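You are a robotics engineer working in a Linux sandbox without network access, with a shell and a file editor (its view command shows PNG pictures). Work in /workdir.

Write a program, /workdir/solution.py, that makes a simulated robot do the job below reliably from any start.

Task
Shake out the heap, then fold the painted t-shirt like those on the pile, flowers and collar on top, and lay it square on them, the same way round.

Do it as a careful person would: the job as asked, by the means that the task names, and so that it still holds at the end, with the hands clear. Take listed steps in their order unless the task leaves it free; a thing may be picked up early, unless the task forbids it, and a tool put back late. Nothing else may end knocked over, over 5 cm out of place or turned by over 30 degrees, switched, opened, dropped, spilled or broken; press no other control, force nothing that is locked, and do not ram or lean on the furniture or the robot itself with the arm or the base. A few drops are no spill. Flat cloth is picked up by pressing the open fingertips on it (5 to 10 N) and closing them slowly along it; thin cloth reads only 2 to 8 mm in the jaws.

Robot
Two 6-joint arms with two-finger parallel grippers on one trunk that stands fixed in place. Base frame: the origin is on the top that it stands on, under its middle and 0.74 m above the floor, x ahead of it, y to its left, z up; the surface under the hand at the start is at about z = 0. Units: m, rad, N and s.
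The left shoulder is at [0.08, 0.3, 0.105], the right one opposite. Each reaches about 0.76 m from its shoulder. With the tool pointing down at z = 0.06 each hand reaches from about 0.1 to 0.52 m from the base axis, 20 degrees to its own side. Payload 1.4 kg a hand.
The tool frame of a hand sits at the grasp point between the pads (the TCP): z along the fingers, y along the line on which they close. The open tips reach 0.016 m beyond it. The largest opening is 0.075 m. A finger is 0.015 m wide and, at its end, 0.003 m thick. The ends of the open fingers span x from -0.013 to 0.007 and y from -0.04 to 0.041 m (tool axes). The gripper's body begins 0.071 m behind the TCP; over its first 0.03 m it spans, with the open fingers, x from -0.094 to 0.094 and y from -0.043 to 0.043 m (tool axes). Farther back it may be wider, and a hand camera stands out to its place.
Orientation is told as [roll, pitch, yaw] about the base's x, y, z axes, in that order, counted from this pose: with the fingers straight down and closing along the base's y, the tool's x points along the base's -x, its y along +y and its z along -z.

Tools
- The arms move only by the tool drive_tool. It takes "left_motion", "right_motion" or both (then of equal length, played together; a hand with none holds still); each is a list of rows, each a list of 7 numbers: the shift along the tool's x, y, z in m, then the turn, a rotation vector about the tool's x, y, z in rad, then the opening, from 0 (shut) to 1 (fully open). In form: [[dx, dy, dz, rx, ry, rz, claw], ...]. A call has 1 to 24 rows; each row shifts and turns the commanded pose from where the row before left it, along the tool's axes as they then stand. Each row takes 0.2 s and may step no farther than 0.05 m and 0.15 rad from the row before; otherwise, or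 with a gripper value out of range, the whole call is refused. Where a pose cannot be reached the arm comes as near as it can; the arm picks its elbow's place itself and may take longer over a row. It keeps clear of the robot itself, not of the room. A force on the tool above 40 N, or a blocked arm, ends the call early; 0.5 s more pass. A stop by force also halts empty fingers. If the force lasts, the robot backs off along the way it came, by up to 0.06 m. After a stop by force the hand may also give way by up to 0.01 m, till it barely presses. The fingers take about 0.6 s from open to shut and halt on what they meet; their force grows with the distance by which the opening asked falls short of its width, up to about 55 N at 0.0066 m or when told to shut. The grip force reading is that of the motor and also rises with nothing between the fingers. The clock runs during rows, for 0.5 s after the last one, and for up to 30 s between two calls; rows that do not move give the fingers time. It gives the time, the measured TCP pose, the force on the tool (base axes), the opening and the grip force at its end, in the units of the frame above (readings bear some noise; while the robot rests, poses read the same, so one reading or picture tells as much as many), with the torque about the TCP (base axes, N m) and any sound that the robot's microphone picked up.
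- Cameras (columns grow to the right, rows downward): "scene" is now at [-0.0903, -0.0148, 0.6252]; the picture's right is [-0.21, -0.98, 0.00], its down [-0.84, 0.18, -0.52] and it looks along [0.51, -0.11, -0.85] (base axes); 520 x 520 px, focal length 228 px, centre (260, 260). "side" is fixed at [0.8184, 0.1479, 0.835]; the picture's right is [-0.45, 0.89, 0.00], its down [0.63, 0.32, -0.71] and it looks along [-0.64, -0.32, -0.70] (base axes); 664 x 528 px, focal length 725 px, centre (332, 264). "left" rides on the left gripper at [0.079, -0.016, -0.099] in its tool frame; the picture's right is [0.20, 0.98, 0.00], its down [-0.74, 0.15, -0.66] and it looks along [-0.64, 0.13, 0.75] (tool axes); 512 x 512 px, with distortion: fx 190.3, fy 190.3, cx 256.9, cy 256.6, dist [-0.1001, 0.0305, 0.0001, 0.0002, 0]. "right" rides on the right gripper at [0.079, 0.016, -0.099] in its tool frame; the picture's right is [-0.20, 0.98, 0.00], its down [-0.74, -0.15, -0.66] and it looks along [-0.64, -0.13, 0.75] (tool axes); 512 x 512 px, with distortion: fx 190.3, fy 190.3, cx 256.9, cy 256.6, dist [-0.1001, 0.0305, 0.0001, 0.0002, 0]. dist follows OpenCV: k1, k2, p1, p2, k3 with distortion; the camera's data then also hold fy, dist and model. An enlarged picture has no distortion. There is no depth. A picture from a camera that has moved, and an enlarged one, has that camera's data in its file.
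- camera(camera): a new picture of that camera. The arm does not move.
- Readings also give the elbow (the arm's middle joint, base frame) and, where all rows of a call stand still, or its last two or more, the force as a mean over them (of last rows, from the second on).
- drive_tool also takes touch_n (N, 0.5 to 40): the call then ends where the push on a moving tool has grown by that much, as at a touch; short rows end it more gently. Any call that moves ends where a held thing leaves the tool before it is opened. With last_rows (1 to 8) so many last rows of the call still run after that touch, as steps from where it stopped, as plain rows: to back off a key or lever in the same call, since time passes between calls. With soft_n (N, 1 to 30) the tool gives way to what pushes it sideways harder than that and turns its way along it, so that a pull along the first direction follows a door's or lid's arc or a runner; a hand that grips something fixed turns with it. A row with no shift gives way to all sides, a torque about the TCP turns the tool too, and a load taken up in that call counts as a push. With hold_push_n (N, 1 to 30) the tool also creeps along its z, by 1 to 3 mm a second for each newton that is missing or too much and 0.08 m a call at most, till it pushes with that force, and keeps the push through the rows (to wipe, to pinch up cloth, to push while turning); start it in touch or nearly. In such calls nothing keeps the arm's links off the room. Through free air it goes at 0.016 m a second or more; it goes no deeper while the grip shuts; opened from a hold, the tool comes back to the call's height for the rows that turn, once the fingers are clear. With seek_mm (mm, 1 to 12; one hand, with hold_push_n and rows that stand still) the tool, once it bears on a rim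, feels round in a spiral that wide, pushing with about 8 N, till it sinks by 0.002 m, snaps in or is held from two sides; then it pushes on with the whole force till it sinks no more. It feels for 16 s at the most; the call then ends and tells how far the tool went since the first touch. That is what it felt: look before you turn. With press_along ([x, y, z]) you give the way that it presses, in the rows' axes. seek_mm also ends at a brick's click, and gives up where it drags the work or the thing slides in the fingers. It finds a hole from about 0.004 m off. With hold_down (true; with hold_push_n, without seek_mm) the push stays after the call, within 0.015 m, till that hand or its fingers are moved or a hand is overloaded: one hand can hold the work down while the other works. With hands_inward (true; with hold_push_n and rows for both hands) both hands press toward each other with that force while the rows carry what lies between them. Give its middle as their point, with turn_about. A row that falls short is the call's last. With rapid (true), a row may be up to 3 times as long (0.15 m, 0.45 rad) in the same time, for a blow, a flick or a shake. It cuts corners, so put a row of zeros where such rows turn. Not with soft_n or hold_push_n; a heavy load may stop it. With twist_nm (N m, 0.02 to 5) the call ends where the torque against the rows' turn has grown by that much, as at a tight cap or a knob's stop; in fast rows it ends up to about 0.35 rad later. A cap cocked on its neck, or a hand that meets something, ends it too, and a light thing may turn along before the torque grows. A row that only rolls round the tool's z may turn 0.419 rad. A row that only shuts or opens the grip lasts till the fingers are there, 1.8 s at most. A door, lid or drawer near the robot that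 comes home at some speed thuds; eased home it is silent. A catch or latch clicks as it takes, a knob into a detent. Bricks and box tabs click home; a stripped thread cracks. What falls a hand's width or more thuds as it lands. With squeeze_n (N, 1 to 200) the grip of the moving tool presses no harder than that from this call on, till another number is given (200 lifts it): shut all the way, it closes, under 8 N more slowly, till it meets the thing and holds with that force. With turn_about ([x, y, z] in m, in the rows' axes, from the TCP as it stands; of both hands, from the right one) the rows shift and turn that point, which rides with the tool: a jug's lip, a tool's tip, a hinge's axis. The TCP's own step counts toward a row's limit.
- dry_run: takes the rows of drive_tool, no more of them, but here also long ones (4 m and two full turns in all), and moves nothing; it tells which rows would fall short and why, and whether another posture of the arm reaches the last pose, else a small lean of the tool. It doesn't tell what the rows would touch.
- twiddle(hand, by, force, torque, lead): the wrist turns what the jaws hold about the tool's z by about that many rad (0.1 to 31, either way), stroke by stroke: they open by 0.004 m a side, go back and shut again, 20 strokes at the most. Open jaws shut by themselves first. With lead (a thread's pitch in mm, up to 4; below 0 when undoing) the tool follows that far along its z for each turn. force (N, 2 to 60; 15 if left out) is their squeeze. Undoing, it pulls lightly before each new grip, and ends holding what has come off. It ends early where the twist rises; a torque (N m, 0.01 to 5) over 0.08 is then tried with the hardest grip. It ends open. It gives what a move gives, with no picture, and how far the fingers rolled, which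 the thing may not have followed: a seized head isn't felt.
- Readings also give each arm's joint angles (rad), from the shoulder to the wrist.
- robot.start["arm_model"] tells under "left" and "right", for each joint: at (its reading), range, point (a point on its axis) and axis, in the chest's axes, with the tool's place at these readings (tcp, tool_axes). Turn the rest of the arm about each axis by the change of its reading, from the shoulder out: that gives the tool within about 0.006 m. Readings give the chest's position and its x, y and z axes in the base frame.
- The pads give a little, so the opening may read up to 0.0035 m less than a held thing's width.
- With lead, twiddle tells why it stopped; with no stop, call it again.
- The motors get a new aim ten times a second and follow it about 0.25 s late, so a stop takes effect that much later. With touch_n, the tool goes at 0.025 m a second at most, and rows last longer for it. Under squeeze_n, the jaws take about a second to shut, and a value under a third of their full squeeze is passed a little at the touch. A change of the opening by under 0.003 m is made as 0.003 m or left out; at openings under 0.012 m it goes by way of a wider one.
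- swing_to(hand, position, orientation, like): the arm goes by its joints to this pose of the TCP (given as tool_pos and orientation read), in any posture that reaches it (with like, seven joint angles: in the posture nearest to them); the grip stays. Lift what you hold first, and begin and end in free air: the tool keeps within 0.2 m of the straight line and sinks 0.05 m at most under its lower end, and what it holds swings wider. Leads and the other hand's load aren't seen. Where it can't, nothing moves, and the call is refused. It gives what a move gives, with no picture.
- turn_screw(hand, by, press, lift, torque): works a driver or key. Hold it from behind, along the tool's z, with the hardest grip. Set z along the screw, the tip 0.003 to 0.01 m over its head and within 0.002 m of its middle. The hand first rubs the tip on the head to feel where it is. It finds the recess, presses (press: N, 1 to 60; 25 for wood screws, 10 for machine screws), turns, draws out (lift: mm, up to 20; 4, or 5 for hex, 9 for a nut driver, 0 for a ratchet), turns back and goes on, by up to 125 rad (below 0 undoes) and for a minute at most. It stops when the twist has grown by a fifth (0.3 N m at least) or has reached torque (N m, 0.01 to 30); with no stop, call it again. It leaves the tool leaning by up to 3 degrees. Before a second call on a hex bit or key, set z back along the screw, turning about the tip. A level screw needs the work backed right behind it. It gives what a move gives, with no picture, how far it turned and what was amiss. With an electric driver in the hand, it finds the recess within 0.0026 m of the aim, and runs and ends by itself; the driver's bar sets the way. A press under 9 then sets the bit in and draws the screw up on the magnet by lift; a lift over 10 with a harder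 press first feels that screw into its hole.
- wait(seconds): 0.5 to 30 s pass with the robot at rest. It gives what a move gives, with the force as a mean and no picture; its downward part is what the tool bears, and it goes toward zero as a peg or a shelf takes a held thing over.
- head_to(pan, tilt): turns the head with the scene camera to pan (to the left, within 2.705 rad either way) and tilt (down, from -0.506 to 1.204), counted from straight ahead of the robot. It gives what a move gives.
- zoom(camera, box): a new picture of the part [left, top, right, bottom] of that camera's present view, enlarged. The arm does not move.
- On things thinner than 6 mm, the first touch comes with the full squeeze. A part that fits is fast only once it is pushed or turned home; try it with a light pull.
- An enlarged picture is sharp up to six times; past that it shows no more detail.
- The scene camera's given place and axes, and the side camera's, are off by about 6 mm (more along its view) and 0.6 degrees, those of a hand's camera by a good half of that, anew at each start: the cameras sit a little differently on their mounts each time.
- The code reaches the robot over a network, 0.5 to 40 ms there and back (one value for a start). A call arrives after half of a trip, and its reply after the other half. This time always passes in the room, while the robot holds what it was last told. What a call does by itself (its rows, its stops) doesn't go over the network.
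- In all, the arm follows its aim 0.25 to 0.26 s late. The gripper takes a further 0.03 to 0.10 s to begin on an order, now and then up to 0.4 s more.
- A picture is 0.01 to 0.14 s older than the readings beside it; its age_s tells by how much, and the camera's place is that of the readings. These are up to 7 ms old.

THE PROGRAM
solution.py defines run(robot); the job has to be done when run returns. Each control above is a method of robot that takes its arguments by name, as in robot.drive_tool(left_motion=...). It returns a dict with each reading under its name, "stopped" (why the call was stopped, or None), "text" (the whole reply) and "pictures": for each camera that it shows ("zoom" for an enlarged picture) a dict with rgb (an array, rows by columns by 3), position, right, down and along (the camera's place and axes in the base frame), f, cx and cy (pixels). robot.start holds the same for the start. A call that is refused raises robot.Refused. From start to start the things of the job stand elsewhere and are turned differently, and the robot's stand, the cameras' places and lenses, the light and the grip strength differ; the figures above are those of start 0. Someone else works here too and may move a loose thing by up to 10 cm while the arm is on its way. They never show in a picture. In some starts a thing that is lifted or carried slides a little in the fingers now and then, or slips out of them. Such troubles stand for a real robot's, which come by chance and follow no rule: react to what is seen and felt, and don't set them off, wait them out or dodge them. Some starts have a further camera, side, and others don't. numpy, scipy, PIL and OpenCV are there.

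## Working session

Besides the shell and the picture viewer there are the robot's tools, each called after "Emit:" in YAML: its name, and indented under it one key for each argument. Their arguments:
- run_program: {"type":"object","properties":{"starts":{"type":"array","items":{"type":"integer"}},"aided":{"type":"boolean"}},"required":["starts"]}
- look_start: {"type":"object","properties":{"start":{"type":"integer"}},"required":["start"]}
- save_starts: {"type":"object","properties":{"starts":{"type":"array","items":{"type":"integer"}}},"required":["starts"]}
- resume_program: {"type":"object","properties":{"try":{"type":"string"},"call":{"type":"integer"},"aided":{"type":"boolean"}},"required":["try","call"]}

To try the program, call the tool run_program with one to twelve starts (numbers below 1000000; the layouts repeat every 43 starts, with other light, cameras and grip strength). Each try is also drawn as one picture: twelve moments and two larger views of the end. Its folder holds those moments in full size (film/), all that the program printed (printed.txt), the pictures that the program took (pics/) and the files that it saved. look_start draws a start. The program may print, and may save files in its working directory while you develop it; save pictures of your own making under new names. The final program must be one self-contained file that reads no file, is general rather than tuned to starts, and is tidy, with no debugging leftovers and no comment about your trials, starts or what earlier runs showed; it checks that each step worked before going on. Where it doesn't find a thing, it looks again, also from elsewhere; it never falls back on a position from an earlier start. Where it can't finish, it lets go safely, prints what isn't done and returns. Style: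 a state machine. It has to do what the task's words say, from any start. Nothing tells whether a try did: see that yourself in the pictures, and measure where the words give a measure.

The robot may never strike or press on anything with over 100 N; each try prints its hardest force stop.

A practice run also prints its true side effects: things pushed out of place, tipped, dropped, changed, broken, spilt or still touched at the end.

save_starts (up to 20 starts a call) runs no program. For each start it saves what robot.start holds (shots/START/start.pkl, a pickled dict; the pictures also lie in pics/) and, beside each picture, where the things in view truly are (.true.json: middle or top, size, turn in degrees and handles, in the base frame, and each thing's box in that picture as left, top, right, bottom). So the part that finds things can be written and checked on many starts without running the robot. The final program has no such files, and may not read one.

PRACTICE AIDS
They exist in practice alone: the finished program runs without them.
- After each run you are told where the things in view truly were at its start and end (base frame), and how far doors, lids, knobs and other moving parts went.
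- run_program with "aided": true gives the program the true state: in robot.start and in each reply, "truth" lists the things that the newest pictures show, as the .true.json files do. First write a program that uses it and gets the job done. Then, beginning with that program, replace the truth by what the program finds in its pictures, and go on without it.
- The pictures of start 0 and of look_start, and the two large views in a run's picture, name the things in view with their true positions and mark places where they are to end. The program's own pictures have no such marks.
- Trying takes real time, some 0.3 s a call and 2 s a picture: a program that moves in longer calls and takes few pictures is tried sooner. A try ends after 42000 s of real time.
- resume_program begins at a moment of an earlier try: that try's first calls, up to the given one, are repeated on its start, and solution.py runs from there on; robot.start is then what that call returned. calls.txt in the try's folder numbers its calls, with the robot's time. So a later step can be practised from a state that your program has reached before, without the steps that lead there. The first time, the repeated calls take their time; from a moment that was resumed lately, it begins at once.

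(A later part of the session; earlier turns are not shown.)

```bash
cd /workdir/dev; cat p1.py p2.py
```

```text
"""Shake out a t-shirt, fold it like those on the pile and lay it on them."""
from collections import namedtuple
from contextlib import suppress

import cv2
import numpy as np
from scipy import ndimage
from scipy.optimize import least_squares
from scipy.spatial.distance import cdist
from scipy.spatial.transform import Rotation

HANDS = ("left", "right")
OTHER = {"left": "right", "right": "left"}
SIDE = {"left": 1.0, "right": -1.0}
UP = np.array([0.0, 0.0, 1.0])


class Setback(Exception):
    """A step did not work; the state machine looks again and decides anew."""


# ---------------------------------------------------------------- geometry

def unit(v):
    return np.asarray(v, float) / max(np.linalg.norm(v), 1e-9)


def norm(v):
    return np.linalg.norm(v, axis=-1)


def across(v):
    return np.stack([-v[..., 1], v[..., 0]], -1)


def heading(angle):
    return np.stack([np.cos(angle), np.sin(angle)], -1)


def bearing(v):
    return np.arctan2(v[..., 1], v[..., 0])


def spun(v, angle):
    return v * np.cos(angle)[..., None] + across(v) * np.sin(angle)[..., None]


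def wrap(angle):
    return (angle + np.pi) % (2 * np.pi) - np.pi


def at(xy, z):
    xy = np.asarray(xy, float)
    return np.stack(np.broadcast_arrays(xy[..., 0], xy[..., 1], z), -1)


def turn(axis, angle):
    """Rotation matrices about the x (0), y (1) or z (2) axis."""
    angle = np.asarray(angle, float)
    i, j = (axis + 1) % 3, (axis + 2) % 3
    m = np.zeros(angle.shape + (3, 3))
    m[..., axis, axis] = 1
    m[..., i, i] = m[..., j, j] = np.cos(angle)
    m[..., j, i] = np.sin(angle)
    m[..., i, j] = -np.sin(angle)
    return m


def rotvec(start, end):
    return Rotation.from_matrix(start.T @ end).as_rotvec()


# -------------------------------------------------------------- kinematics
# Poses are those of the point between the fingertips.

DOWN = np.diag([-1.0, 1.0, -1.0])
BASE = {"left": np.array([0.06, 0.3]), "right": np.array([0.06, -0.3])}
SHOULDER = (0.02, 0.105)
UPPER_ARM, FOREARM, FOREARM_BEND, WRIST = 0.264, 0.2522, 0.2402, 0.074
TIP = np.array([0.002, 0.0, 0.016])
WRIST_TO_TIP = np.array([0.044, 0.0, 0.1663]) + TIP
JOINT_LOW = np.array([-2.5, -1.536, 0.5, -1.536, -1.536, -2.059])
JOINT_HIGH = np.array([2.5, 2.059, 3.054, 1.536, 1.536, 2.059])
STIFFNESS = np.array([80.0, 80.0, 80.0, 10.0, 10.0, 10.0])
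OPENING = 0.075


def inverse(hand, point, axes):
    """Joint angles for one pose or a stack of them; a straight elbow if too far."""
    wrist = point - axes @ WRIST_TO_TIP
    dx, dy = wrist[..., 0] - BASE[hand][0], wrist[..., 1] - BASE[hand][1]
    swing = np.arctan2(dy, dx)
    m = turn(2, -swing) @ axes
    pitch = (np.arctan2(m[..., 0, 2], m[..., 2, 2]) + 1.2) % (2 * np.pi) - 1.2
    out = np.hypot(dx, dy) - SHOULDER[0] - WRIST * np.sin(pitch)
    up = wrist[..., 2] - SHOULDER[1] - WRIST * np.cos(pitch)
    bend = np.arccos(np.clip((out ** 2 + up ** 2 - UPPER_ARM ** 2 - FOREARM ** 2)
                             / (2 * UPPER_ARM * FOREARM), -1, 1))
    shoulder = np.arctan2(out, up) - np.arctan2(FOREARM * np.sin(bend), UPPER_ARM + FOREARM * np.cos(bend))
    elbow = bend + FOREARM_BEND
    return np.stack([swing, shoulder, elbow, pitch - shoulder - elbow,
                     -np.arcsin(np.clip(m[..., 1, 2], -1, 1)),
                     np.arctan2(m[..., 1, 0], m[..., 1, 1])], -1)


# Balls wrap each arm from foot to wrist and then the hand: motor, plate, camera stalk, camera, fingers and tips.
HAND = np.array([(-0.046, 0.0, -0.135, 0.036), *[(x, y, -0.092, 0.028) for x in (-0.075, -0.018) for y in (-0.025, 0.025)],
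                 (0.035, -0.011, -0.128, 0.016), (0.085, -0.017, -0.125, 0.019), (-0.017, 0.0, -0.056, 0.037), (0.0, 0.0, -0.006, 0.012)])
BALLS = np.r_[0.095, 0.046, 0.035, 0.065, 0.05, 0.05, 0.04, 0.05, 0.038, 0.04, HAND[:, 3]]
# The camera's pole and the plates that the arms stand on.
TRUNK = np.array([(0.0, 0.0, 0.02, 0.085), (-0.01, 0.0, 0.08, 0.065), (-0.025, 0.0, 0.16, 0.055), (-0.04, 0.0, 0.24, 0.04),
                  (-0.055, 0.0, 0.32, 0.035), (0.065, 0.225, 0.0, 0.07), (0.065, -0.225, 0.0, 0.07)])


def forward(hand, q):
    """Fingertip point, tool axes and the middles of the balls that wrap the arm from foot to tip."""
    swing = q[..., 0]

    def link(length, angle):
        return length * np.stack([np.sin(angle) * np.cos(swing), np.sin(angle) * np.sin(swing), np.cos(angle)], -1)

    fore = q[..., 1] + q[..., 2]
    pitch = fore + q[..., 3]
    axes = turn(2, swing) @ turn(1, pitch) @ turn(0, q[..., 4]) @ turn(2, q[..., 5])
    shoulder = at(BASE[hand], SHOULDER[1]) + link(SHOULDER[0], np.pi / 2 + 0 * swing)
    elbow = shoulder + link(UPPER_ARM, q[..., 1])
    hump = elbow + link(0.04, fore - np.pi / 2)
    end = elbow + link(FOREARM, fore - FOREARM_BEND)
    wrist = end + link(WRIST, pitch)
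    tip = wrist + axes @ WRIST_TO_TIP
    balls = [at(BASE[hand], 0.02) + 0 * tip, shoulder, (2 * shoulder + elbow) / 3, (shoulder + 2 * elbow) / 3,
             hump, (2 * hump + end) / 3, (hump + 2 * end) / 3, end, wrist, wrist + link(0.06, pitch - np.pi / 2)]
    return tip, axes, np.concatenate([np.stack(balls, -2), tip[..., None, :] + HAND[:, :3] * [1, SIDE[hand], 1] @ axes.swapaxes(-1, -2)], -2)


def gap(these, their_radii, those, radii):
    """The least gap between two sets of balls."""
    squares = (these ** 2).sum(-1)[..., None] + (those ** 2).sum(-1)[..., None, :] - 2 * these @ those.swapaxes(-1, -2)
    return (np.sqrt(np.abs(squares)) - (their_radii[:, None] + radii)).min((-1, -2))


def apart(left, right):
    """The least gap between the two arms in these poses."""
    balls = [forward(hand, inverse(hand, *pose))[2] for hand, pose in zip(HANDS, (left, right))]
    return gap(balls[0], BALLS, balls[1], BALLS)


def crowding(left, right):
    """Zero where the two arms keep well clear of each other, else a measure of how near they come."""
    return 1.5 * (0.026 - apart(left, right)).clip(0)


class Room:
    """The table top as four edges, and the walls that stand along some of them."""
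    SHELF_DEPTH, SHELF_HEIGHT = 0.115, 0.435

    def __init__(self, normals, offsets, walled):
        self.normals, self.offsets, self.walled = normals, offsets, walled
        self.hemmed_in = {hand: self.from_walls(BASE[hand]) < 0.25 for hand in HANDS}
        self.pile = None

    def from_walls(self, xy):
        return (self.offsets - xy @ self.normals.T)[..., self.walled].min(-1, initial=1.0)

    def inside(self, xy):
        """How far points lie inside the table's edges."""
        return (self.offsets - np.asarray(xy)[..., :2] @ self.normals.T).min(-1)

    def clearance(self, balls):
        """The least gap between the arm and a wall, or a shelf that the wall may carry."""
        apart = self.offsets[self.walled] - balls[..., 4:, :2] @ self.normals[self.walled].T
        beside, below = apart - self.SHELF_DEPTH, self.SHELF_HEIGHT - balls[..., 4:, 2:]
        shelf = np.where((beside > 0) & (below > 0), np.hypot(beside, below), np.maximum(beside, below))
        return (np.minimum(apart - 0.02, shelf) - BALLS[4:, None]).min((-1, -2), initial=1.0)

    def fault(self, hand, point, axes):
        """Zero where the arm can take a pose in safety, else a measure of what is amiss."""
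        q = inverse(hand, point, axes)
        tip, _, balls = forward(hand, q)
        limits = np.maximum(JOINT_LOW + 0.05 - q, q - JOINT_HIGH + 0.05).clip(0).sum(-1)
        limits += self.hemmed_in[hand] * (-q[..., 1]).clip(0)
        low = (BALLS[4:-1] - 0.005 + np.minimum(point[..., 2:], 0) - balls[..., 4:-1, 2]).clip(0).max(-1)
        if self.pile:
            low += (BALLS[7:-2] - self.pile.clearance(balls[..., 7:-2, :])).clip(0).max(-1)
        own = np.minimum(gap(balls[..., 7:, :], BALLS[7:], balls[..., :4, :], BALLS[:4]) - 0.02,
                         gap(balls[..., 4:, :], BALLS[4:], TRUNK[:, :3], TRUNK[:, 3]) - 0.005)
        outward = point[..., :2] - BASE[hand]
        folded = (0.07 - ((balls[..., 8, :2] - BASE[hand]) * outward).sum(-1) / (norm(outward) + 1e-6)).clip(0)
        return (folded + 0.3 * limits + (norm(tip - point) - 1e-4).clip(0) + low
                + 2 * (0.02 - self.clearance(balls)).clip(0) + (-own).clip(0) + (0.13 - norm(outward)).clip(0))

    def lean(self, hand, point, angles):
        """The attitude leant in or out as little as lets the arm reach the point, and the fault left."""
        angles = np.clip(angles, [-1.2, -1.3, -1.9], [2.2, 1.3, 1.9])
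        if self.fault(hand, point, tool_axes(hand, point, angles)) == 0:
            return angles, 0.0
        options = np.tile(angles, (90, 1))
        options[:, 0] = np.linspace(-0.8, 2.0, 90)
        faults = self.fault(hand, point, tool_axes(hand, point, options))
        best = np.argmin(faults * 200 + np.abs(options[:, 0] - angles[0]))
        return options[best], faults[best]

    def lean_along(self, hand, points, angles):
        """The attitudes along a way, leant smoothly in or out where reach and walls demand it."""
        if self.fault(hand, points, tool_axes(hand, points, angles))[1:].max() < 1e-3:
            return angles
        leans = np.arange(-20, 21) * 0.04
        options = angles[:, None] + leans[:, None] * [1, 0, 0]
        costs = 200 * self.fault(hand, points[:, None], tool_axes(hand, points[:, None], options)) + np.abs(leans)
        costs[0, leans != 0] = np.inf
        costs[-1] *= 20
        change = np.abs(leans[:, None] - leans)
        change = np.where(change < 0.13, 10 * change ** 2, np.inf)
        for i in range(1, len(costs)):
            costs[i] += (costs[i - 1] + change).min(1)
        picks = [costs[-1].argmin()]
        for row in costs[-2::-1]:
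            picks.append((row + change[picks[-1]]).argmin())
        return options[np.arange(len(points)), picks[::-1]]


def tool_axes(hand, point, angles):
    """Tool axes from an attitude: outward tilt, sideways tilt and roll in the arm's own plane."""
    angles = np.asarray(angles, float)
    return (turn(2, bearing(np.asarray(point)[..., :2] - BASE[hand])) @ turn(1, np.pi - angles[..., 0])
            @ turn(0, angles[..., 1]) @ turn(2, angles[..., 2]))


def attitude(hand, point, axes):
    m = turn(2, -bearing(np.asarray(point)[..., :2] - BASE[hand])) @ axes
    return np.stack([np.arctan2(m[..., 0, 2], -m[..., 2, 2]), -np.arcsin(np.clip(m[..., 1, 2], -1, 1)),
                     np.arctan2(m[..., 1, 0], m[..., 1, 1])], -1)


class Reach:
    """A table of how hard it is for each hand to bring its fingertips to a point."""
    LOW, STEP, SHAPE = np.array([-0.06, -0.57, 0.0]), np.array([0.025, 0.025, 0.06]), (33, 47, 12)

    def __init__(self, room):
        points = self.LOW + self.STEP * np.moveaxis(np.indices(self.SHAPE), 0, -1)
        self.costs = {}
        for hand in HANDS:
            costs = np.full(self.SHAPE, 10.0)
            for tilt in np.arange(-0.64, 1.9, 0.08):
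                axes = tool_axes(hand, points, [tilt, 0, 0])
                awkward = 1.5 * (abs(tilt) - 0.3 - 4 * points[..., 2]).clip(0)
                hopeful = (costs > awkward) & (inverse(hand, points, axes)[..., 3] < JOINT_HIGH[3])
                faults = room.fault(hand, points[hopeful], axes[hopeful])
                costs[hopeful] = np.minimum(costs[hopeful], awkward[hopeful] + 100 * faults)
            self.costs[hand] = costs

    def cost(self, hand, points):
        cells = np.moveaxis((points - self.LOW) / self.STEP, -1, 0)
        return ndimage.map_coordinates(self.costs[hand], cells.reshape(3, -1), order=1, cval=10).reshape(cells.shape[1:])


# ------------------------------------------------------------------ vision

class Grid:
    """A view from straight above: rows run against x, columns against y."""

    def __init__(self, x_range, y_range, step):
        self.step = step
        self.corner = np.array([x_range[1], y_range[1]])
        rows, cols = np.mgrid[:round((x_range[1] - x_range[0]) / step), :round((y_range[1] - y_range[0]) / step)]
        self.xy = self.corner - step * np.stack([rows, cols], -1)
        self.shape = rows.shape

    def cell(self, xy):
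        return (self.corner - np.asarray(xy)[..., :2]) / self.step

    def sample(self, image, xy):
        cell = np.moveaxis(self.cell(xy), -1, 0)
        flat = ndimage.map_coordinates(image.astype(np.float32, copy=False), cell.reshape(2, -1), order=1, mode="nearest")
        return flat.reshape(cell.shape[1:])

    def fill(self, polygon):
        mask = np.zeros(self.shape, np.uint8)
        cv2.fillPoly(mask, [np.round(self.cell(polygon)[:, ::-1] * 16).astype(np.int32)], 1, shift=4)
        return mask > 0

    def depth(self, mask):
        """Signed distance to the mask's rim, positive inside."""
        inner, outer = (cv2.distanceTransform(m.astype(np.uint8), cv2.DIST_L2, 5) for m in (mask, ~mask))
        return np.where(mask, inner - 0.5, 0.5 - outer).clip(-1e3, 1e3) * np.float32(self.step)

    def outline(self, mask):
        """The largest outer contour, counterclockwise from above."""
        contours = cv2.findContours(mask.astype(np.uint8), cv2.RETR_EXTERNAL, cv2.CHAIN_APPROX_NONE)[0]
        return self.corner - self.step * max(contours, key=cv2.contourArea)[:, 0, ::-1]

    def area(self, mask):
        return mask.sum() * self.step ** 2


def project(picture, points, error=np.zeros(6)):
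    """Pixels of points; error is the turn and shift of the camera on its mount."""
    d = (points - picture["position"] - error[3:]) @ Rotation.from_rotvec(error[:3]).as_matrix()
    depth = np.maximum(d @ picture["along"], 1e-3)
    return np.stack([d @ picture["right"] / depth * picture["f"] + picture["cx"],
                     d @ picture["down"] / depth * picture["f"] + picture["cy"]], -1)


def top_view(picture, grid, z=0.0, error=np.zeros(6)):
    """The picture laid on a level plane, and where on that plane it shows anything."""
    pixels = project(picture, np.dstack([grid.xy, np.full(grid.shape, z)]), error).astype(np.float32)
    height, width = picture["rgb"].shape[:2]
    seen = ((pixels > 0) & (pixels < [width - 1, height - 1])).all(-1)
    return cv2.remap(picture["rgb"], pixels, None, cv2.INTER_LINEAR, borderMode=cv2.BORDER_REPLICATE), seen


def hues(rgb, blur=1.0):
    """Blueness and greenness, which shade does not change."""
    red, green, blue = np.moveaxis(np.log(cv2.GaussianBlur(rgb.astype(np.float32), (0, 0), blur) + 8), -1, 0)
    return blue - red, green - (blue + red) / 2


def blobs(mask, least):
    """The connected parts of at least so many cells, the largest first."""
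    count, labels, stats, _ = cv2.connectedComponentsWithStats(mask.astype(np.uint8))
    order = 1 + np.argsort(-stats[1:, cv2.CC_STAT_AREA])
    return [labels == i for i in order if stats[i, cv2.CC_STAT_AREA] >= least]


def morph(mask, operation, radius):
    kernel = cv2.getStructuringElement(cv2.MORPH_ELLIPSE, (2 * radius + 1, 2 * radius + 1))
    return cv2.morphologyEx(mask.astype(np.uint8), operation, kernel) > 0


def find_table(picture):
    """The room around the table, and the blueness of the table top in this light."""
    grid = Grid((-0.6, 1.2), (-1.0, 1.0), 0.006)
    rgb, seen = top_view(picture, grid)
    blue, green = hues(rgb, 1.5)
    x, y = np.moveaxis(grid.xy, -1, 0)
    near = seen & (np.abs(x - 0.08) < 0.1) & (np.abs(y) < 0.18) & (blue < np.median(blue[seen]) + 0.15)
    near &= rgb[..., 1] > 0.7 * np.median(rgb[..., 1][near])
    table_blue = np.median(blue[near])
    blue, green = blue - table_blue, green - np.median(green[near])
    lit = seen & (rgb[..., 1] > 0.6 * np.median(rgb[..., 1][near])) & (blue < 0.12)
    votes = np.where((blue > -0.09) & (green > -0.028), 1.0, -1.0)[lit][::3]
    points = grid.xy[lit][::3]

    def rectangle(angle):
        normals = np.array([heading(angle + k * np.pi / 2) for k in range(4)])
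        spans, offsets, steps = points @ normals.T, np.full(4, 0.3), np.arange(0, 1.2, 0.005)
        for k in list(range(4)) * 2:
            within = (np.delete(spans - offsets, k, 1) < 0).all(1)
            gain = np.cumsum(np.histogram(spans[within, k], steps, weights=votes[within])[0])
            offsets[k] = steps[1 + np.argmax(gain)]
        return votes[(spans < offsets).all(1)].sum(), angle, normals, offsets

    rough = max(map(rectangle, np.radians(np.arange(0, 90, 5))), key=lambda r: r[0])[1]
    normals, offsets = max(map(rectangle, rough + np.radians(np.arange(-3, 3.1, 0.5))), key=lambda r: r[0])[2:]
    beyond = grid.xy @ normals.T - offsets
    walled = np.zeros(4, bool)
    for k in range(4):
        strip = (beyond[..., k] > 0.02) & (beyond[..., k] < 0.1) & (np.delete(beyond, k, -1) < 0).all(-1)
        floor = (blue[strip & seen] < -0.1).sum()
        shown = (strip & seen).sum()
        walled[k] = floor <= 0.15 * shown and (shown > 0.1 * strip.sum() or normals[k, 0] > -0.3)
    return Room(normals, offsets, walled), table_blue


def find_fingertip(picture, tip, pointing):
    """The pixel where the shut fingers end, as a sharp dark wedge near the given point; None if unclear."""
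    expected = project(picture, tip)
    way = unit(expected - project(picture, tip - 0.05 * pointing))
    millimetre = np.array([way, across(way)]) * 0.001 * picture["f"] / norm(tip - picture["position"])
    pixels = expected + np.moveaxis(np.mgrid[-50:50:0.5, -50:50:0.5], 0, -1) @ millimetre
    light = np.log(cv2.GaussianBlur(picture["rgb"].max(2).astype(np.float32), (0, 0), 1.5) + 8)
    light = cv2.remap(light, pixels.astype(np.float32), None, cv2.INTER_LINEAR, borderMode=cv2.BORDER_REPLICATE)

    def beside(ahead, aside):
        return light[44 + 2 * ahead:156 + 2 * ahead, 44 + 2 * aside:156 + 2 * aside]

    inside = np.max([beside(-1, 0), beside(-3, -1), beside(-3, 1), beside(-6, 0), beside(-12, 0), beside(-20, 0)], 0)
    ahead = np.min([beside(2, 0), beside(2, -4), beside(2, 4), beside(6, 0)], 0)
    flanks = np.min([beside(-2, -10), beside(-2, 10), beside(-7, -14), beside(-7, 14)], 0)
    contrast = np.minimum(ahead, flanks + 0.1) - inside
    if contrast.max() < 0.22:
        return None
    row, col = 44 + np.array(np.unravel_index(contrast.argmax(), contrast.shape))
    slope = np.gradient(light[row - 8:row - 3].mean(0))
    edges = col - 24 + np.argmin(slope[col - 24:col]), col + np.argmax(slope[col:col + 24])
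    return pixels[row, sum(edges) // 2] if 8 < edges[1] - edges[0] < 30 else None


class Eye:
    """The scene camera, which looks at the table through enlarged pictures."""
    GRID = Grid((-0.16, 0.86), (-0.62, 0.62), 0.002)

    def __init__(self, robot):
        self.robot = robot
        self.error = np.zeros(6)
        self.face(0.0, 0.98)
        self.room, self.table_blue = find_table(self.whole)

    def face(self, pan, tilt):
        self.robot.head_to(pan=pan, tilt=tilt)
        self.whole = self.robot.camera(camera="scene")["pictures"]["scene"]

    def close_up(self, points):
        """An enlarged picture that holds all the points."""
        pixels = project(self.whole, np.asarray(points), self.error)
        size = np.array(self.whole["rgb"].shape[1::-1])
        half = np.minimum(np.ptp(pixels, axis=0).max() / 2 + 2, size / 2)
        middle = np.clip((pixels.min(0) + pixels.max(0)) / 2, half, size - half)
        box = [float(v) for v in (*(middle - half), *(middle + half))]
        return self.robot.zoom(camera="scene", box=box)["pictures"]["zoom"]

    def uncovered(self, points, balls, radii):
        """By what angle points stand clear of the balls in the picture."""
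        rays, rims = points - self.whole["position"], balls - self.whole["position"]
        cosines = (rays / norm(rays)[..., None]) @ (rims / norm(rims)[:, None]).T
        return (np.arccos(cosines.clip(-1, 1)) - radii / norm(rims)).min(-1)

    def view(self, middle=(0.33, 0.0), radius=0.5):
        ring = [at(np.asarray(middle) + radius * heading(a), 0) for a in np.arange(12) * np.pi / 6]
        return View(self, self.close_up(ring))

    def sees_flowers(self, points):
        """Whether there is yellow paint about the points."""
        picture = self.close_up(points)
        columns, rows = project(picture, points, self.error).T
        blue, green = (ndimage.map_coordinates(hue, [rows, columns], order=1) for hue in hues(picture["rgb"]))
        blue -= self.table_blue
        return np.mean((blue < -0.25) & (green > 0.08)) > 0.01 and np.mean(blue > 0.47) > 0.5

    def onto_table(self, points):
        """Where raised points seem to lie on the table."""
        camera = self.whole["position"] + self.error[3:]
        return (camera + (points - camera) * camera[2] / (camera[2] - points[..., 2:]))[..., :2]

    def at_height(self, xy, z):
        """Where things at a height are that seem to lie on the table at xy."""
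        camera = self.whole["position"] + self.error[3:]
        return camera[:2] + (xy - camera[:2]) * (1 - z / camera[2])


class View:
    """One picture laid on the table, split into cloth and painted flowers."""

    def __init__(self, eye, picture):
        self.grid, self.picture = eye.GRID, picture
        self.rgb, self.seen = top_view(picture, self.grid, 0.0, eye.error)
        blue, green = hues(self.rgb, 0.7)
        blue -= eye.table_blue
        cloth = morph(self.seen & (blue > 0.47), cv2.MORPH_OPEN, 1)
        self.yellow = self.seen & (blue < -0.25) & (green > 0.08) & morph(cloth, cv2.MORPH_DILATE, 6)
        self.cloth = ndimage.binary_fill_holes(morph(cloth | self.yellow, cv2.MORPH_CLOSE, 2))


class Pile:
    """The folded shirts: a box whose own y axis points to the collar."""
    HEIGHT = 0.042

    def __init__(self, eye, view):
        self.eye = eye
        fits = []
        for part in blobs(view.cloth, 5000):
            flowers = eye.at_height(view.grid.xy[part & view.yellow], self.HEIGHT)
            if len(flowers) > 100:
                fits.append((*self.fit(view.grid, part), flowers))
        if not fits or min(fit[0] for fit in fits) > 0.007:
            raise Setback("the pile is not to be seen")
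        _, (x, y, angle, width, length), flowers = min(fits, key=lambda fit: fit[0])
        if width > length:
            angle, width, length = angle + np.pi / 2, length, width
        self.middle, self.size = np.array([x, y]), np.array([width, length]) + 0.012
        self.angle = angle + np.pi * ((flowers.mean(0) - self.middle) @ across(heading(angle)) > 0)
        self.flowers = (flowers[::len(flowers) // 80] - self.middle) @ self.axes

    @property
    def axes(self):
        return turn(2, self.angle)[:2, :2]

    def shadow(self, x, y, angle, width, length, heights=(0.022, 0.032)):
        """Where the box's eight corners seem to lie on the table."""
        corners = np.array([[1, 1], [-1, 1], [-1, -1], [1, -1]]) * [width / 2, length / 2] @ turn(2, angle)[:2, :2].T + [x, y]
        return np.vstack([self.eye.onto_table(at(corners, z)) for z in heights])

    def fit(self, grid, part):
        rim = grid.outline(part)[::3]
        (x, y), (width, length), degrees = cv2.minAreaRect(self.eye.at_height(rim, self.HEIGHT / 2).astype(np.float32))

        def misfit(box):
            ways = np.array([heading(box[2] + k * np.pi / 2) for k in range(4)])
            return (rim @ ways.T - (self.shadow(*box) @ ways.T).max(0)).max(1)

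        box = least_squares(misfit, [x, y, np.radians(degrees), width, length], loss="cauchy", f_scale=0.002, max_nfev=25).x
        return np.abs(misfit(box)).mean(), box

    def follow(self, view):
        """Find the pile again by its flowers, in case it has been moved; gives the share of them that shows."""
        yellow = cv2.GaussianBlur(view.yellow.astype(np.float32), (0, 0), 1.0)

        def shown(poses):
            flowers = poses[:, None, :2] + spun(self.flowers, poses[:, 2:])
            return view.grid.sample(yellow, self.eye.onto_table(at(flowers, self.HEIGHT))).mean(1)

        pose = np.r_[self.middle, self.angle]
        searches = [np.mgrid[-0.009:0.01:0.0015, -0.009:0.01:0.0015, -0.1:0.11:0.025]]
        if shown(pose[None])[0] < 0.55:
            searches.insert(0, np.mgrid[-0.128:0.13:0.008, -0.128:0.13:0.008, -0.6:0.61:0.15])
        for steps in searches:
            poses = pose + steps.reshape(3, -1).T
            shares = shown(poses)
            pose = poses[shares.argmax()]
        if shares.max() > 0.6:
            self.middle, self.angle = pose[:2], pose[2]
        return shares.max()

    def mask(self, grid):
        points = self.shadow(*self.middle, self.angle, *(self.size + 0.014), (0.0, 0.036))
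        return grid.fill(cv2.convexHull(points.astype(np.float32))[:, 0])

    def distance(self, xy):
        """How far points lie from the pile; below zero on it."""
        return (np.abs((np.asarray(xy)[..., :2] - self.middle) @ self.axes) - self.size / 2).max(-1)

    def clearance(self, points):
        """How far points are from the pile with one more shirt on it."""
        return np.hypot(self.distance(points).clip(0), (points[..., 2] - self.HEIGHT - 0.025).clip(0))


class Lie:
    """How the shirt lies: its flat pattern, placed on the table and folded over along one line at most.

    The pattern's x runs across the shirt and its y from the hem up to the collar.
    """
    SPOTS = {"nape": (0.0, -0.015), "neck": (0.054, 0.0), "shoulder": (0.145, -0.032), "cuff": (0.25, -0.1),
             "undercuff": (0.2, -0.185), "armpit": (0.16, -0.165), "hem": (0.16, -0.43)}
    INWARD = {"shoulder": (-0.44, -0.9), "cuff": (-0.96, -0.27), "hem": (-0.71, 0.71)}
    OUTLINE = np.array([*SPOTS.values(), *[(-x, y) for x, y in SPOTS.values()][:0:-1]])
    GRID = Grid((-0.5, 0.5), (-0.7, 0.3), 0.004)
    DEPTH = GRID.depth(GRID.fill(OUTLINE)) - 0.002
    RIM = GRID.outline(DEPTH > 0)[::6]

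    def __init__(self, grid, mask, corners):
        rim = grid.outline(mask)
        self.rim = rim[np.linspace(0, len(rim) - 1, 90).astype(int)]
        self.grid, self.depth = grid, grid.depth(mask)
        hull = cv2.approxPolyDP(cv2.convexHull(rim.astype(np.float32)), 0.008, True)[:, 0]
        edges = np.roll(hull, -1, 0) - hull
        lines = [(bearing(-across(e)), (rim @ unit(-across(e))).max() - 0.004) for e in edges[np.argsort(-norm(edges))[:4]]]
        guesses = []
        for point, inward, _ in corners[:6]:
            for i in (3, 4, 6, -3, -4, -6):
                before, tip, after = self.OUTLINE[[i - 1, i, i + 1]]
                angle = bearing(inward) - bearing(unit(before - tip) + unit(after - tip))
                guesses += [(*(point - spun(tip, angle)), angle, *line) for line in [(0.0, 2.0), *lines]]
        fits = np.array(guesses or [(*rim[0], 0.0, 0.0, 2.0)])
        for count in (len(fits), len(fits), 60, 60, 20, 20, 20, 8, 8, 8, 8, 8):
            gaps = self.gaps(fits[:count, None] + 0.003 * np.eye(6, 5, -1))
            slopes = (gaps[:, 1:] - gaps[:, :1]) / 0.003
            weighted = slopes / (1 + (gaps[:, :1] / (0.03 if count > 20 else 0.008)) ** 2)
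            fits = fits[:count] - np.linalg.solve(weighted @ slopes.swapaxes(1, 2) + np.diag([0.3, 0.3, 0.02, 0.02, 0.3]),
                                                  weighted @ gaps[:, 0, :, None])[..., 0]
            misfits = np.abs(self.gaps(fits)).clip(0, 0.04).mean(-1)
            fits = fits[np.argsort(misfits)]
        self.fit, self.misfit = fits[0], misfits.min()

    @staticmethod
    def beyond(fit, xy):
        """How far points of the table lie beyond the fold, and their mirror images."""
        normal = heading(fit[..., 3:4])
        over = (xy * normal).sum(-1) - fit[..., 4:5]
        return over, xy - 2 * over[..., None] * normal

    @classmethod
    def placed(cls, fit, points):
        """Where points of the pattern lie on the table."""
        xy = spun(points, fit[..., 2:3]) + fit[..., None, :2]
        over, mirrored = cls.beyond(fit, xy)
        return np.where(over[..., None] > 0, mirrored, xy)

    @classmethod
    def within(cls, fit, xy):
        """How deep points of the table lie in the unfolded pattern."""
        return cls.GRID.sample(cls.DEPTH, spun(xy - fit[..., None, :2], -fit[..., 2:3]))

    def gaps(self, fit):
        """How far the seen outline is from the model's, and the model's rim outside the seen cloth."""
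        over, mirrored = self.beyond(fit, self.rim)
        inside = np.minimum(np.maximum(self.within(fit, self.rim), self.within(fit, mirrored)), -over)
        return np.concatenate([inside, self.grid.sample(self.depth, self.placed(fit, self.RIM)).clip(None, 0)], -1)

    def unfolded(self, point):
        return spun(point, self.fit[2]) + self.fit[:2]

    def turned_over(self, point):
        return self.beyond(self.fit, self.unfolded(point)[None])[0][0] > 0

    def lies_free(self, point):
        """Whether a point of the pattern has no other layer over or under it."""
        over, mirrored = self.beyond(self.fit, self.unfolded(point)[None])
        return abs(over[0]) < 0.05 or self.within(self.fit, mirrored)[0] < -0.012

    def side_fold(self):
        """The side (1 or -1) that is folded over about as far as on the pile, or None."""
        normal = heading(self.fit[3] - self.fit[2])
        offset = self.fit[4] - heading(self.fit[3]) @ self.fit[:2]
        if abs(normal[0]) < 0.9:
            return None
        places = (offset - normal[1] * np.array([0.0, -0.43])) / normal[0]
        return np.sign(places[0]) if np.abs(np.abs(places) - 0.092).max() < 0.03 else None
```

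```bash
cd /workdir/dev; cat p3.py
```

```text
# ------------------------------------------------------------------ motion

def leg(step=0.048, rows=1, curved=False, **goals):
    """A stretch of way, straight or curved round the arm's foot.

    Each hand's goal is (point, axes, jaw), with None for no change.
    """
    return step, rows, curved, goals


class Arms:
    """Both arms, commanded by where their fingertips are to be."""

    def __init__(self, robot, eye):
        self.robot, self.room = robot, eye.room
        self.reply = robot.start
        self.error = {hand: np.zeros(9) for hand in HANDS}
        self.sent = {hand: self.reading(hand) for hand in HANDS}
        self.wish = {hand: self.sent[hand][1] for hand in HANDS}
        self.jaw = {hand: OPENING for hand in HANDS}
        self.rests = {}

    def find_rest(self, hand, eye, cloth):
        """A pose in which the arm hides the least of the table, and none of these points, from the scene camera."""
        swing, radius, z = np.mgrid[-1.3:0.65:0.1, 0.22:0.58:0.04, 0.1:0.17:0.06].reshape(3, -1)
        points = at(BASE[hand] + radius[:, None] * heading(-SIDE[hand] * swing), z)
        axes = tool_axes(hand, points, np.outer(2 * z + 3 * (radius - 0.38).clip(0), [1, 0, 0]))
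        balls = forward(hand, inverse(hand, points, axes))[2]
        table = at(np.mgrid[0.1:0.72:0.04, -0.4:0.45:0.04].reshape(2, -1).T, 0)
        table = table[self.room.inside(table) > 0]
        hidden = [(eye.uncovered(table, each, BALLS) < 0.02).mean() + 2 * (eye.uncovered(cloth, each, BALLS) < 0.04).mean() for each in balls]
        costs = (hidden + 10 * self.room.fault(hand, points, axes) + 2 * (0.035 - self.room.clearance(balls)).clip(0)
                 + 0.03 * norm(points - self.sent[hand][0]))
        self.rests[hand] = points[costs.argmin()], axes[costs.argmin()]

    def reading(self, hand):
        roll, pitch, yaw = self.reply[hand + "_orientation"]
        axes = turn(2, yaw) @ turn(1, pitch) @ turn(0, roll) @ DOWN
        return np.array(self.reply[hand + "_tool_pos"]) + axes @ TIP, axes

    @staticmethod
    def corrected(hand, pose, error):
        """The true pose behind a reading, given offsets of the joints and a shift."""
        tip, axes, _ = forward(hand, inverse(hand, *pose) + error[:6])
        return tip + error[6:], axes

    def uncorrected(self, hand, point, axes):
        error = self.error[hand]
        return forward(hand, inverse(hand, point - error[6:], axes) - error[:6])[:2]

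    def pose(self, hand):
        return self.corrected(hand, self.reading(hand), self.error[hand])

    def aim(self, hand):
        return self.corrected(hand, self.sent[hand], self.error[hand])

    def balls(self, hand):
        return forward(hand, inverse(hand, *self.pose(hand)))[2]

    def width(self, hand):
        return self.reply[hand + "_grip_width"]

    def trace(self, legs):
        """Each hand's way in small steps of point, attitude and jaw; its last wish for axes; where the legs end."""
        ways = {}
        for hand in HANDS:
            point, axes = self.aim(hand)
            ways[hand] = [np.r_[point, attitude(hand, point, axes), self.jaw[hand]]]
        wishes, marks = dict(self.wish), [0]
        for _, _, curved, goals in legs:
            ends = {hand: way[-1].copy() for hand, way in ways.items()}
            for hand, (point, wish, jaw) in goals.items():
                end = ends[hand]
                end[:3], end[6] = end[:3] if point is None else point, end[6] if jaw is None else jaw
                if point is not None or wish is not None:
                    wishes[hand] = wishes[hand] if wish is None else wish
                    angles = attitude(hand, end[:3], wishes[hand])
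                    if wish is None:
                        angles[2] = end[5] + wrap(angles[2] - end[5])
                    end[3:6] = self.room.lean(hand, end[:3], angles)[0]
            count = 1 + int(max(max(norm((ends[hand] - way[-1])[:3]) / 0.02, norm((ends[hand] - way[-1])[3:6]) / 0.12)
                                for hand, way in ways.items()))
            for hand, way in ways.items():
                steps = np.linspace(way[-1], ends[hand], count + 1)
                if curved:
                    outward = steps[[0, -1], :2] - BASE[hand]
                    swing, radius = np.linspace(*np.c_[bearing(outward), norm(outward)], count + 1).T
                    steps[:, :2] = BASE[hand] + radius[:, None] * heading(swing)
                way.extend(steps[1:])
            marks.append(marks[-1] + count)
        return {hand: np.array(way) for hand, way in ways.items()}, wishes, marks

    def plan(self, legs, unchecked=0):
        """The poses of each moving hand row by row, the last wishes for axes, and the worst fault on the way."""
        ways, wishes, marks = self.trace(legs)
        moving = [hand for hand in HANDS if any(hand in each[-1] for each in legs)]
        for hand in moving:
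            ways[hand][:, 3:6] = self.room.lean_along(hand, ways[hand][:, :3], ways[hand][:, 3:6])
        poses = {hand: (way[:, :3], tool_axes(hand, way[:, :3], way[:, 3:6])) for hand, way in ways.items()}
        faults = [self.room.fault(hand, *poses[hand]) for hand in moving] + [crowding(poses["left"], poses["right"])]
        shifts = np.max([norm(np.diff(points, axis=0)) for points, _ in poses.values()], 0)
        turns = np.max([Rotation.from_matrix(axes[:-1].swapaxes(1, 2) @ axes[1:]).magnitude() for _, axes in poses.values()], 0)
        grace = (1.3 - np.r_[0, np.cumsum(shifts)] / 0.2).clip(0, 1)
        fault = max((each - each[0] * grace)[marks[unchecked]:].max() for each in faults)
        stations, careful = [], 0.6 * ndimage.minimum_filter1d(apart(poses["left"], poses["right"]), 7)[1:].clip(0.04)
        for (step, count, _, _), first, last in zip(legs, marks, marks[1:]):
            steps = np.minimum(step, careful + 2 * (careful - 0.04).clip(0))
            times = np.maximum(np.maximum(shifts / steps, turns / np.where(steps > 0.05, 0.3, 0.14))[first:last], 1e-6)
            times = np.r_[0, np.cumsum(times)]
            count = max(count, int(np.ceil(times[-1] - 0.03)))
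            stations += list(np.interp(np.linspace(0, times[-1], count + 1)[1:], times, np.arange(first, last + 1)))
        rows = {hand: np.array([np.interp(stations, np.arange(len(column)), column) for column in ways[hand].T]).T for hand in moving}
        return ({hand: [(row[:3], tool_axes(hand, row[:3], row[3:6]), row[6]) for row in rows[hand]] for hand in moving},
                wishes, fault)

    def rows(self, ways, most_shift, most_turn):
        """Relative rows for drive_tool; a step that is too long is cut up."""
        rows = {hand: [] for hand in ways}
        last = {hand: (self.sent[hand][0] - self.sent[hand][1] @ TIP, self.sent[hand][1]) for hand in ways}
        for poses in zip(*ways.values()):
            goals = {hand: (point - axes @ TIP, axes, jaw) for hand, (point, axes, jaw) in zip(ways, poses)}
            parts = int(max(max(norm(goals[hand][0] - last[hand][0]) / most_shift,
                                norm(rotvec(last[hand][1], goals[hand][1])) / most_turn) for hand in ways)) + 1
            for hand, (point, axes, jaw) in goals.items():
                shift, spin = (point - last[hand][0]) / parts, rotvec(last[hand][1], axes) / parts
                frame = last[hand][1]
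                for _ in range(parts):
                    rows[hand].append([float(v) for v in (*(frame.T @ shift), *spin, np.clip(jaw / OPENING, 0, 1))])
                    frame = frame @ Rotation.from_rotvec(spin).as_matrix()
                last[hand] = point, axes
        return rows

    def move(self, *legs):
        self.move_best([legs])

    def press(self, *legs):
        """Play legs whose goals lie beyond what the hands touch."""
        self.play(*self.plan(legs)[:2], False)

    def move_best(self, routes):
        legs, ways, wishes = self.choose(routes)
        self.play(ways, wishes, any(each[0] > 0.05 for each in legs))

    def choose(self, routes):
        """The first clear one of the routes, else the best if it is nearly clear, with its plan."""
        plans = []
        for legs in routes:
            plans.append((legs, *self.plan(legs)))
            if plans[-1][3] < 0.004:
                break
        *best, fault = min(plans, key=lambda plan: plan[3])
        if fault > 0.014:
            raise Setback("the arms have no clear way")
        return best

    def move_true(self, legs):
        """Play legs with the hands' lag made up for, if there is room for that."""
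        self.move_best([self.made_up(legs), legs])

    def play(self, ways, wishes, rapid):
        ways = {hand: [(*self.uncorrected(hand, point, axes), jaw) for point, axes, jaw in way]
                for hand, way in ways.items()}
        rows = self.rows(ways, *((0.149, 0.449) if rapid else (0.0499, 0.149)))
        self.wish = wishes
        options = {"rapid": True} if rapid else {}
        for first in range(0, max(map(len, rows.values())), 24):
            part = {hand + "_motion": rows[hand][first:first + 24] for hand in rows}
            self.reply = self.robot.drive_tool(**part, **options)
            stopped = self.reply["stopped"]
            trouble = stopped or ("hand out of reach" in self.reply["text"] and "a hand fell short")
            if trouble:
                for hand in ways:
                    self.jaw[hand] = part[hand + "_motion"][-1][6] * OPENING
                    self.settle(hand, not stopped)
                raise Setback(trouble)
        for hand, way in ways.items():
            self.sent[hand], self.jaw[hand] = way[-1][:2], way[-1][2]

    def settle(self, hand, anew):
        """Take the measured pose for the commanded one, as it is after a stop or else once it is sent anew."""
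        self.sent[hand] = self.reading(hand)
        if anew:
            with suppress(self.robot.Refused):
                self.reply = self.robot.swing_to(hand=hand, position=self.reply[hand + "_tool_pos"], like=self.reply[hand + "_joint angles"],
                                                 orientation=self.reply[hand + "_orientation"])

    @staticmethod
    def pressing(hand, point, axes, force):
        """The pose to send a hand to, so that its soft joints press straight down at a point with a force."""
        q = inverse(hand, point, axes)
        levers = (forward(hand, q[..., None, :] + 0.01 * np.eye(6))[0] - forward(hand, q[..., None, :])[0])[..., 2] / 0.01
        tip, axes, _ = forward(hand, q - force * levers / STIFFNESS)
        return tip - 0.004 * UP, axes

    def pinch_options(self, hand, point, closing, slack, sweep, rough=False, dip=0.0):
        """The best poses with level fingertips that close near a direction: where they start, their axes and their costs."""
        yaw, tilt = np.radians(np.mgrid[-180:180:20, -39:40:13] if rough else np.mgrid[-180:180:10, -48:49:6]).reshape(2, -1)
        point, closing = point[..., None, :], closing[..., None, :]
        axes = turn(2, bearing(closing) - np.pi / 2 + yaw) @ turn(1, tilt) @ turn(0, -dip * np.sign(np.cos(yaw))) @ DOWN
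        starts = point + sweep * at(axes[..., 1], 0) * (1.4 * np.cos(yaw)).clip(-1, 1)[:, None]
        faults = self.room.fault(hand, starts, axes) * (1 + rough)
        if not rough:
            faults += self.room.fault(hand, *self.pressing(hand, point, axes, 8.0)) + self.room.fault(hand, starts + 0.055 * UP, axes)
        roll = attitude(hand, point, axes)[..., 2]
        costs = 1000 * faults + (np.sin(yaw) / slack) ** 4 + 2 * tilt ** 2 + 12 * tilt ** 4 + 0.1 * roll ** 2 + 100 * (np.abs(roll) > 1.85)
        best = np.argsort(costs)[..., :12 if rough else 90]
        return (np.take_along_axis(starts, best[..., None], -2), np.take_along_axis(axes, best[..., None, None], -3),
                np.take_along_axis(costs, best, -1))

    def attitudes(self, ways, wishes):
        """Legs that take both hands on from their first poses, turned as nearly as room allows to the wished axes; their cost."""
        grid = np.mgrid[-0.6:1.81:0.15, -0.9:0.91:0.3, -1.8:1.81:0.45].reshape(3, -1).T
        stages = []
        for i in range(len(ways["left"])):
            options, edge = [], unit(ways["left"][i] - ways["right"][i])
            for hand in HANDS:
                point, wish = ways[hand][i], wishes[hand][i]
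                angles = np.vstack([attitude(hand, point, wish), grid])
                axes = tool_axes(hand, point, angles)
                balls = forward(hand, inverse(hand, point, axes))[2]
                costs = 300 * self.room.fault(hand, point, axes) + 2 * (1 - axes @ (edge @ wish) @ edge) + 0.7 * (1 - axes[:, :, 2] @ wish[:, 2])
                best = np.argsort(costs)[:150] if stages else [0]
                options.append((angles[best], costs[best], balls[best, 4:]))
            angles, costs, balls = zip(*options)
            gaps = cdist(balls[0].reshape(-1, 3), balls[1].reshape(-1, 3)).reshape(balls[0].shape[:2] * 2) - BALLS[4:, None, None] - BALLS[4:]
            total = costs[0][:, None] + costs[1] + 400 * (0.03 - gaps.min((1, 3))).clip(0)
            changes = [cdist(now, before, "sqeuclidean") for now, before in zip(angles, stages[-1][0] if stages else angles)]
            if stages:
                total += (((stages[-1][1] + changes[0][..., None]).min(1))[:, None] + changes[1]).min(2)
            stages.append((angles, total, changes))
        chosen, ahead = [], 0
        for angles, total, changes in reversed(stages):
            picks = np.unravel_index((total + ahead).argmin(), total.shape)
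            ahead = changes[0][picks[0]][:, None] + changes[1][picks[1]]
            chosen.insert(0, [each[pick] for each, pick in zip(angles, picks)])
        return self.polished(ways, wishes, np.array(chosen))

    def polished(self, ways, wishes, rough):
        """Legs with rough attitudes bettered, so that the arms keep clear between the marks too; their cost."""
        marks = np.arange(len(rough))
        blend = (1 - np.abs(np.arange(0.25, marks[-1] + 0.1, 0.25)[:, None] - marks)).clip(0)
        edges = ways["left"] - ways["right"]
        edges = (edges / norm(edges)[:, None])[..., None]

        def misfits(free):
            angles = np.concatenate([np.broadcast_to(rough[:1], (len(free), 1, 2, 3)), free.reshape(len(free), -1, 2, 3)], 1)
            parts, poses = [np.diff(angles, axis=1), 10 * (np.abs(angles[..., 1:]) - [1.25, 1.88]).clip(0)], []
            for i, hand in enumerate(HANDS):
                points = blend @ ways[hand]
                poses.append((points, tool_axes(hand, points, blend @ angles[:, :, i])))
                astray = tool_axes(hand, ways[hand], angles[:, :, i]) - wishes[hand]
                parts += [150 * self.room.fault(hand, *poses[-1]), astray @ wishes[hand].swapaxes(1, 2) @ edges, 0.6 * astray[..., 2]]
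            parts.append(200 * (0.03 - apart(*poses)).clip(0))
            return np.hstack([part.reshape(len(free), -1) for part in parts])

        def slopes(free):
            values = misfits(free + 0.01 * np.eye(len(free) + 1, len(free), -1))
            return (values[1:] - values[0]).T / 0.01

        fit = least_squares(lambda free: misfits(free[None])[0], rough[1:].ravel() + 0.003, slopes, max_nfev=25, ftol=1e-3)
        return [leg(0.035, **{hand: (ways[hand][i], tool_axes(hand, ways[hand][i], angles), None) for hand, angles in zip(HANDS, pair)})
                for i, pair in enumerate(fit.x.reshape(-1, 2, 3), 1)], 2 * fit.cost

    def made_up(self, legs):
        """The legs with their goals shifted by as much as the hands now trail and sag."""
        lags = {hand: np.clip(self.aim(hand)[0] - self.pose(hand)[0], -0.012, [0.012, 0.012, 0.03]) for hand in HANDS}
        return [(*pace, {hand: (point + lags[hand], *rest) for hand, (point, *rest) in goals.items()}) for *pace, goals in legs]

    def detour(self, goals):
        """Legs by which the hands get round each other and the room, found by growing random trees from both ends."""
        poses = [{hand: self.aim(hand) for hand in HANDS}, {hand: goals.get(hand, self.aim(hand))[:2] for hand in HANDS}]
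        ends = np.array([[np.r_[point, self.room.lean(hand, point, attitude(hand, point, axes))[0]]
                          for hand, (point, axes) in each.items()] for each in poses])
        scale, moving = np.array([1.0, 1.0, 1.0, 0.2, 0.2, 0.12]), np.array([[hand in goals] for hand in HANDS])

        def faults(states):
            pair = [(each[:, :3], tool_axes(hand, each[:, :3], each[:, 3:])) for hand, each in zip(HANDS, states.swapaxes(0, 1))]
            floor = (ends[:, None, :, 2] + 0.4 * (norm(states[..., :2] - ends[:, None, :, :2]) - 0.03).clip(0)).min(0).clip(None, 0.07)
            return sum(map(self.room.fault, HANDS, *zip(*pair))) + crowding(*pair) + (floor - states[..., 2]).clip(0).sum(-1)

        def advance(here, there):
            states = np.linspace(here, there, 2 + int(norm((there - here) * scale).max() / 0.015))
            grace = (1.3 - norm((states - ends[:, None]) * scale).max(-1) / 0.15).clip(0, 1)
            good = np.argmax(np.r_[faults(states) > 0.002 + end_faults @ grace, True])
            return states[good - 1 if good == len(states) else max(good - 2, 0)]

        def grow(tree, target):
            path = min(tree, key=lambda path: np.square((path[-1] - target) * scale).sum())
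            tree.append([*path, advance(path[-1], target)])
            return tree[-1][-1]

        end_faults, trees, dice = faults(ends), [[[end]] for end in ends], np.random.default_rng(0)
        for count in range(500):
            target = ends[0] + dice.uniform(-0.3, 1.3, (2, 1)).clip(0, 1) * (ends[1] - ends[0])
            target += moving * dice.uniform(0, 0.14, (2, 1)) * dice.normal(size=(2, 6)) / scale
            reached = grow(trees[count % 2], target)
            if np.allclose(grow(trees[1 - count % 2], reached), reached):
                path = trees[0][-1] + trees[1][-1][-2::-1]
                while len(path) > 1:
                    path = next((path[i:] for i in range(len(path) - 1, 1, -1) if np.allclose(advance(path[0], path[i]), path[i])), path[1:])
                    yield leg(0.06, **{hand: (state[:3], tool_axes(hand, state[:3], state[3:]), goals[hand][2])
                                       for hand, state in zip(HANDS, path[0]) if hand in goals})
                return
        raise Setback("the arms have no clear way")

    def travel(self, **goals):
        """Go through free air to goals, coming from above where there is room for that."""
        def routes():
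            lifts = {hand: (at(self.aim(hand)[0], 0.09), None, None) for hand in goals if self.aim(hand)[0][2] < 0.07}
            overs = {hand: (at(point, max(0.09, point[2])), *rest) for hand, (point, *rest) in goals.items()}
            downs = {hand: goal for hand, goal in goals.items() if goal[0][2] < 0.09}
            yield [each for each in (leg(0.07, **lifts), leg(0.08, curved=True, **overs), leg(0.03, **downs)) if each[-1]]
            yield list(self.detour(goals))

        self.move_best(routes())

    def park(self, *hands):
        """Take hands out of the scene camera's view of the table."""
        goals = {hand: (*self.rests[hand], None) for hand in hands or HANDS if norm(self.aim(hand)[0] - self.rests[hand][0]) > 0.04}
        if goals:
            self.travel(**goals)


def calibrate(arms, eye):
    """Show the fingertips over free spots of the table, touch them, and fit the arms' and the camera's errors."""
    grid, room = eye.GRID, eye.room
    sights, touches = [], []
    for hand in HANDS:
        options = []
        for xy in np.mgrid[0.16:0.6:0.035, -0.3:0.31:0.035].reshape(2, -1).T:
            point = at(xy, 0.04)
            angles, fault = room.lean(hand, point, np.zeros(3))
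            if fault > 0 or abs(angles[0]) > 0.5 or room.inside(xy) < 0.05:
                continue
            axes = tool_axes(hand, point, angles + np.outer([-0.9, -0.45, 0, 0.45, 0.9], UP))
            poses = {hand: (point, axes), OTHER[hand]: arms.aim(OTHER[hand])}
            faults = room.fault(hand, point, axes) + room.fault(hand, at(xy, 0), axes) + crowding(poses["left"], poses["right"])
            margins = [min(eye.uncovered(point, balls[:-2], BALLS[:-2] + 0.012), eye.uncovered(point, arms.balls(OTHER[hand]), BALLS))
                       for balls in forward(hand, inverse(hand, point, axes))[2]] - 100 * faults
            if margins.max() > 0.02:
                options.append((point, axes[margins.argmax()]))
        tried, wanted = [], len(sights) + 6
        while len(sights) < wanted and len(tried) < 9:
            free = -grid.depth(eye.view().cloth)
            options = [(point, axes) for point, axes in options if grid.sample(free, point) > 0.05]
            if not options:
                break
            apart = [min([norm(point - t) for t in tried], default=-norm(point - [0.3, 0, 0])) for point, _ in options]
            point, axes = options.pop(int(np.argmax(apart)))
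            tried.append(point)
            try:
                arms.travel(**{hand: (point, axes, 0.0)})
                pose = arms.reading(hand)
                picture = eye.close_up([pose[0] + 0.07 * at(heading(k * np.pi / 2), 0) for k in range(4)])
                pixel = find_fingertip(picture, pose[0], pose[1][:, 2])
                if pixel is not None:
                    sights.append((hand, pose, picture, pixel))
                arms.press(leg(0.008, **{hand: (*arms.pressing(hand, at(point, -0.004), axes, 4.0), None)}))
                touches.append((hand, arms.reading(hand)))
            except Setback:
                continue
        arms.park(hand)
    fit_errors(arms, eye, sights, touches)
    return sights, touches


def fit_errors(arms, eye, sights, touches):
    spread = np.array([0.01] * 3 + [0.006] * 3 + ([0.015, 0.015, 0.02, 0.04, 0.04, 0.03] + [0.003] * 3) * 2)

    def misfit(x):
        errors = dict(zip(HANDS, x[6:].reshape(2, 9)))
        gaps = [Arms.corrected(hand, pose, errors[hand])[0][2] for hand, pose in touches]
        for hand, pose, picture, pixel in sights:
            point, _ = Arms.corrected(hand, pose, errors[hand])
            gaps += list((project(picture, point, x[:6]) - pixel) * norm(point - picture["position"]) / picture["f"])
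        return np.array(gaps) / 0.002

    def soft(x):
        gaps = misfit(x * spread)
        return np.r_[gaps / (1 + (gaps / 2.5) ** 2) ** 0.35, x]

    x = least_squares(soft, np.zeros(24), max_nfev=12).x * spread
    eye.error = x[:6]
    arms.error = dict(zip(HANDS, x[6:].reshape(2, 9)))
    return misfit(x) * 2
```

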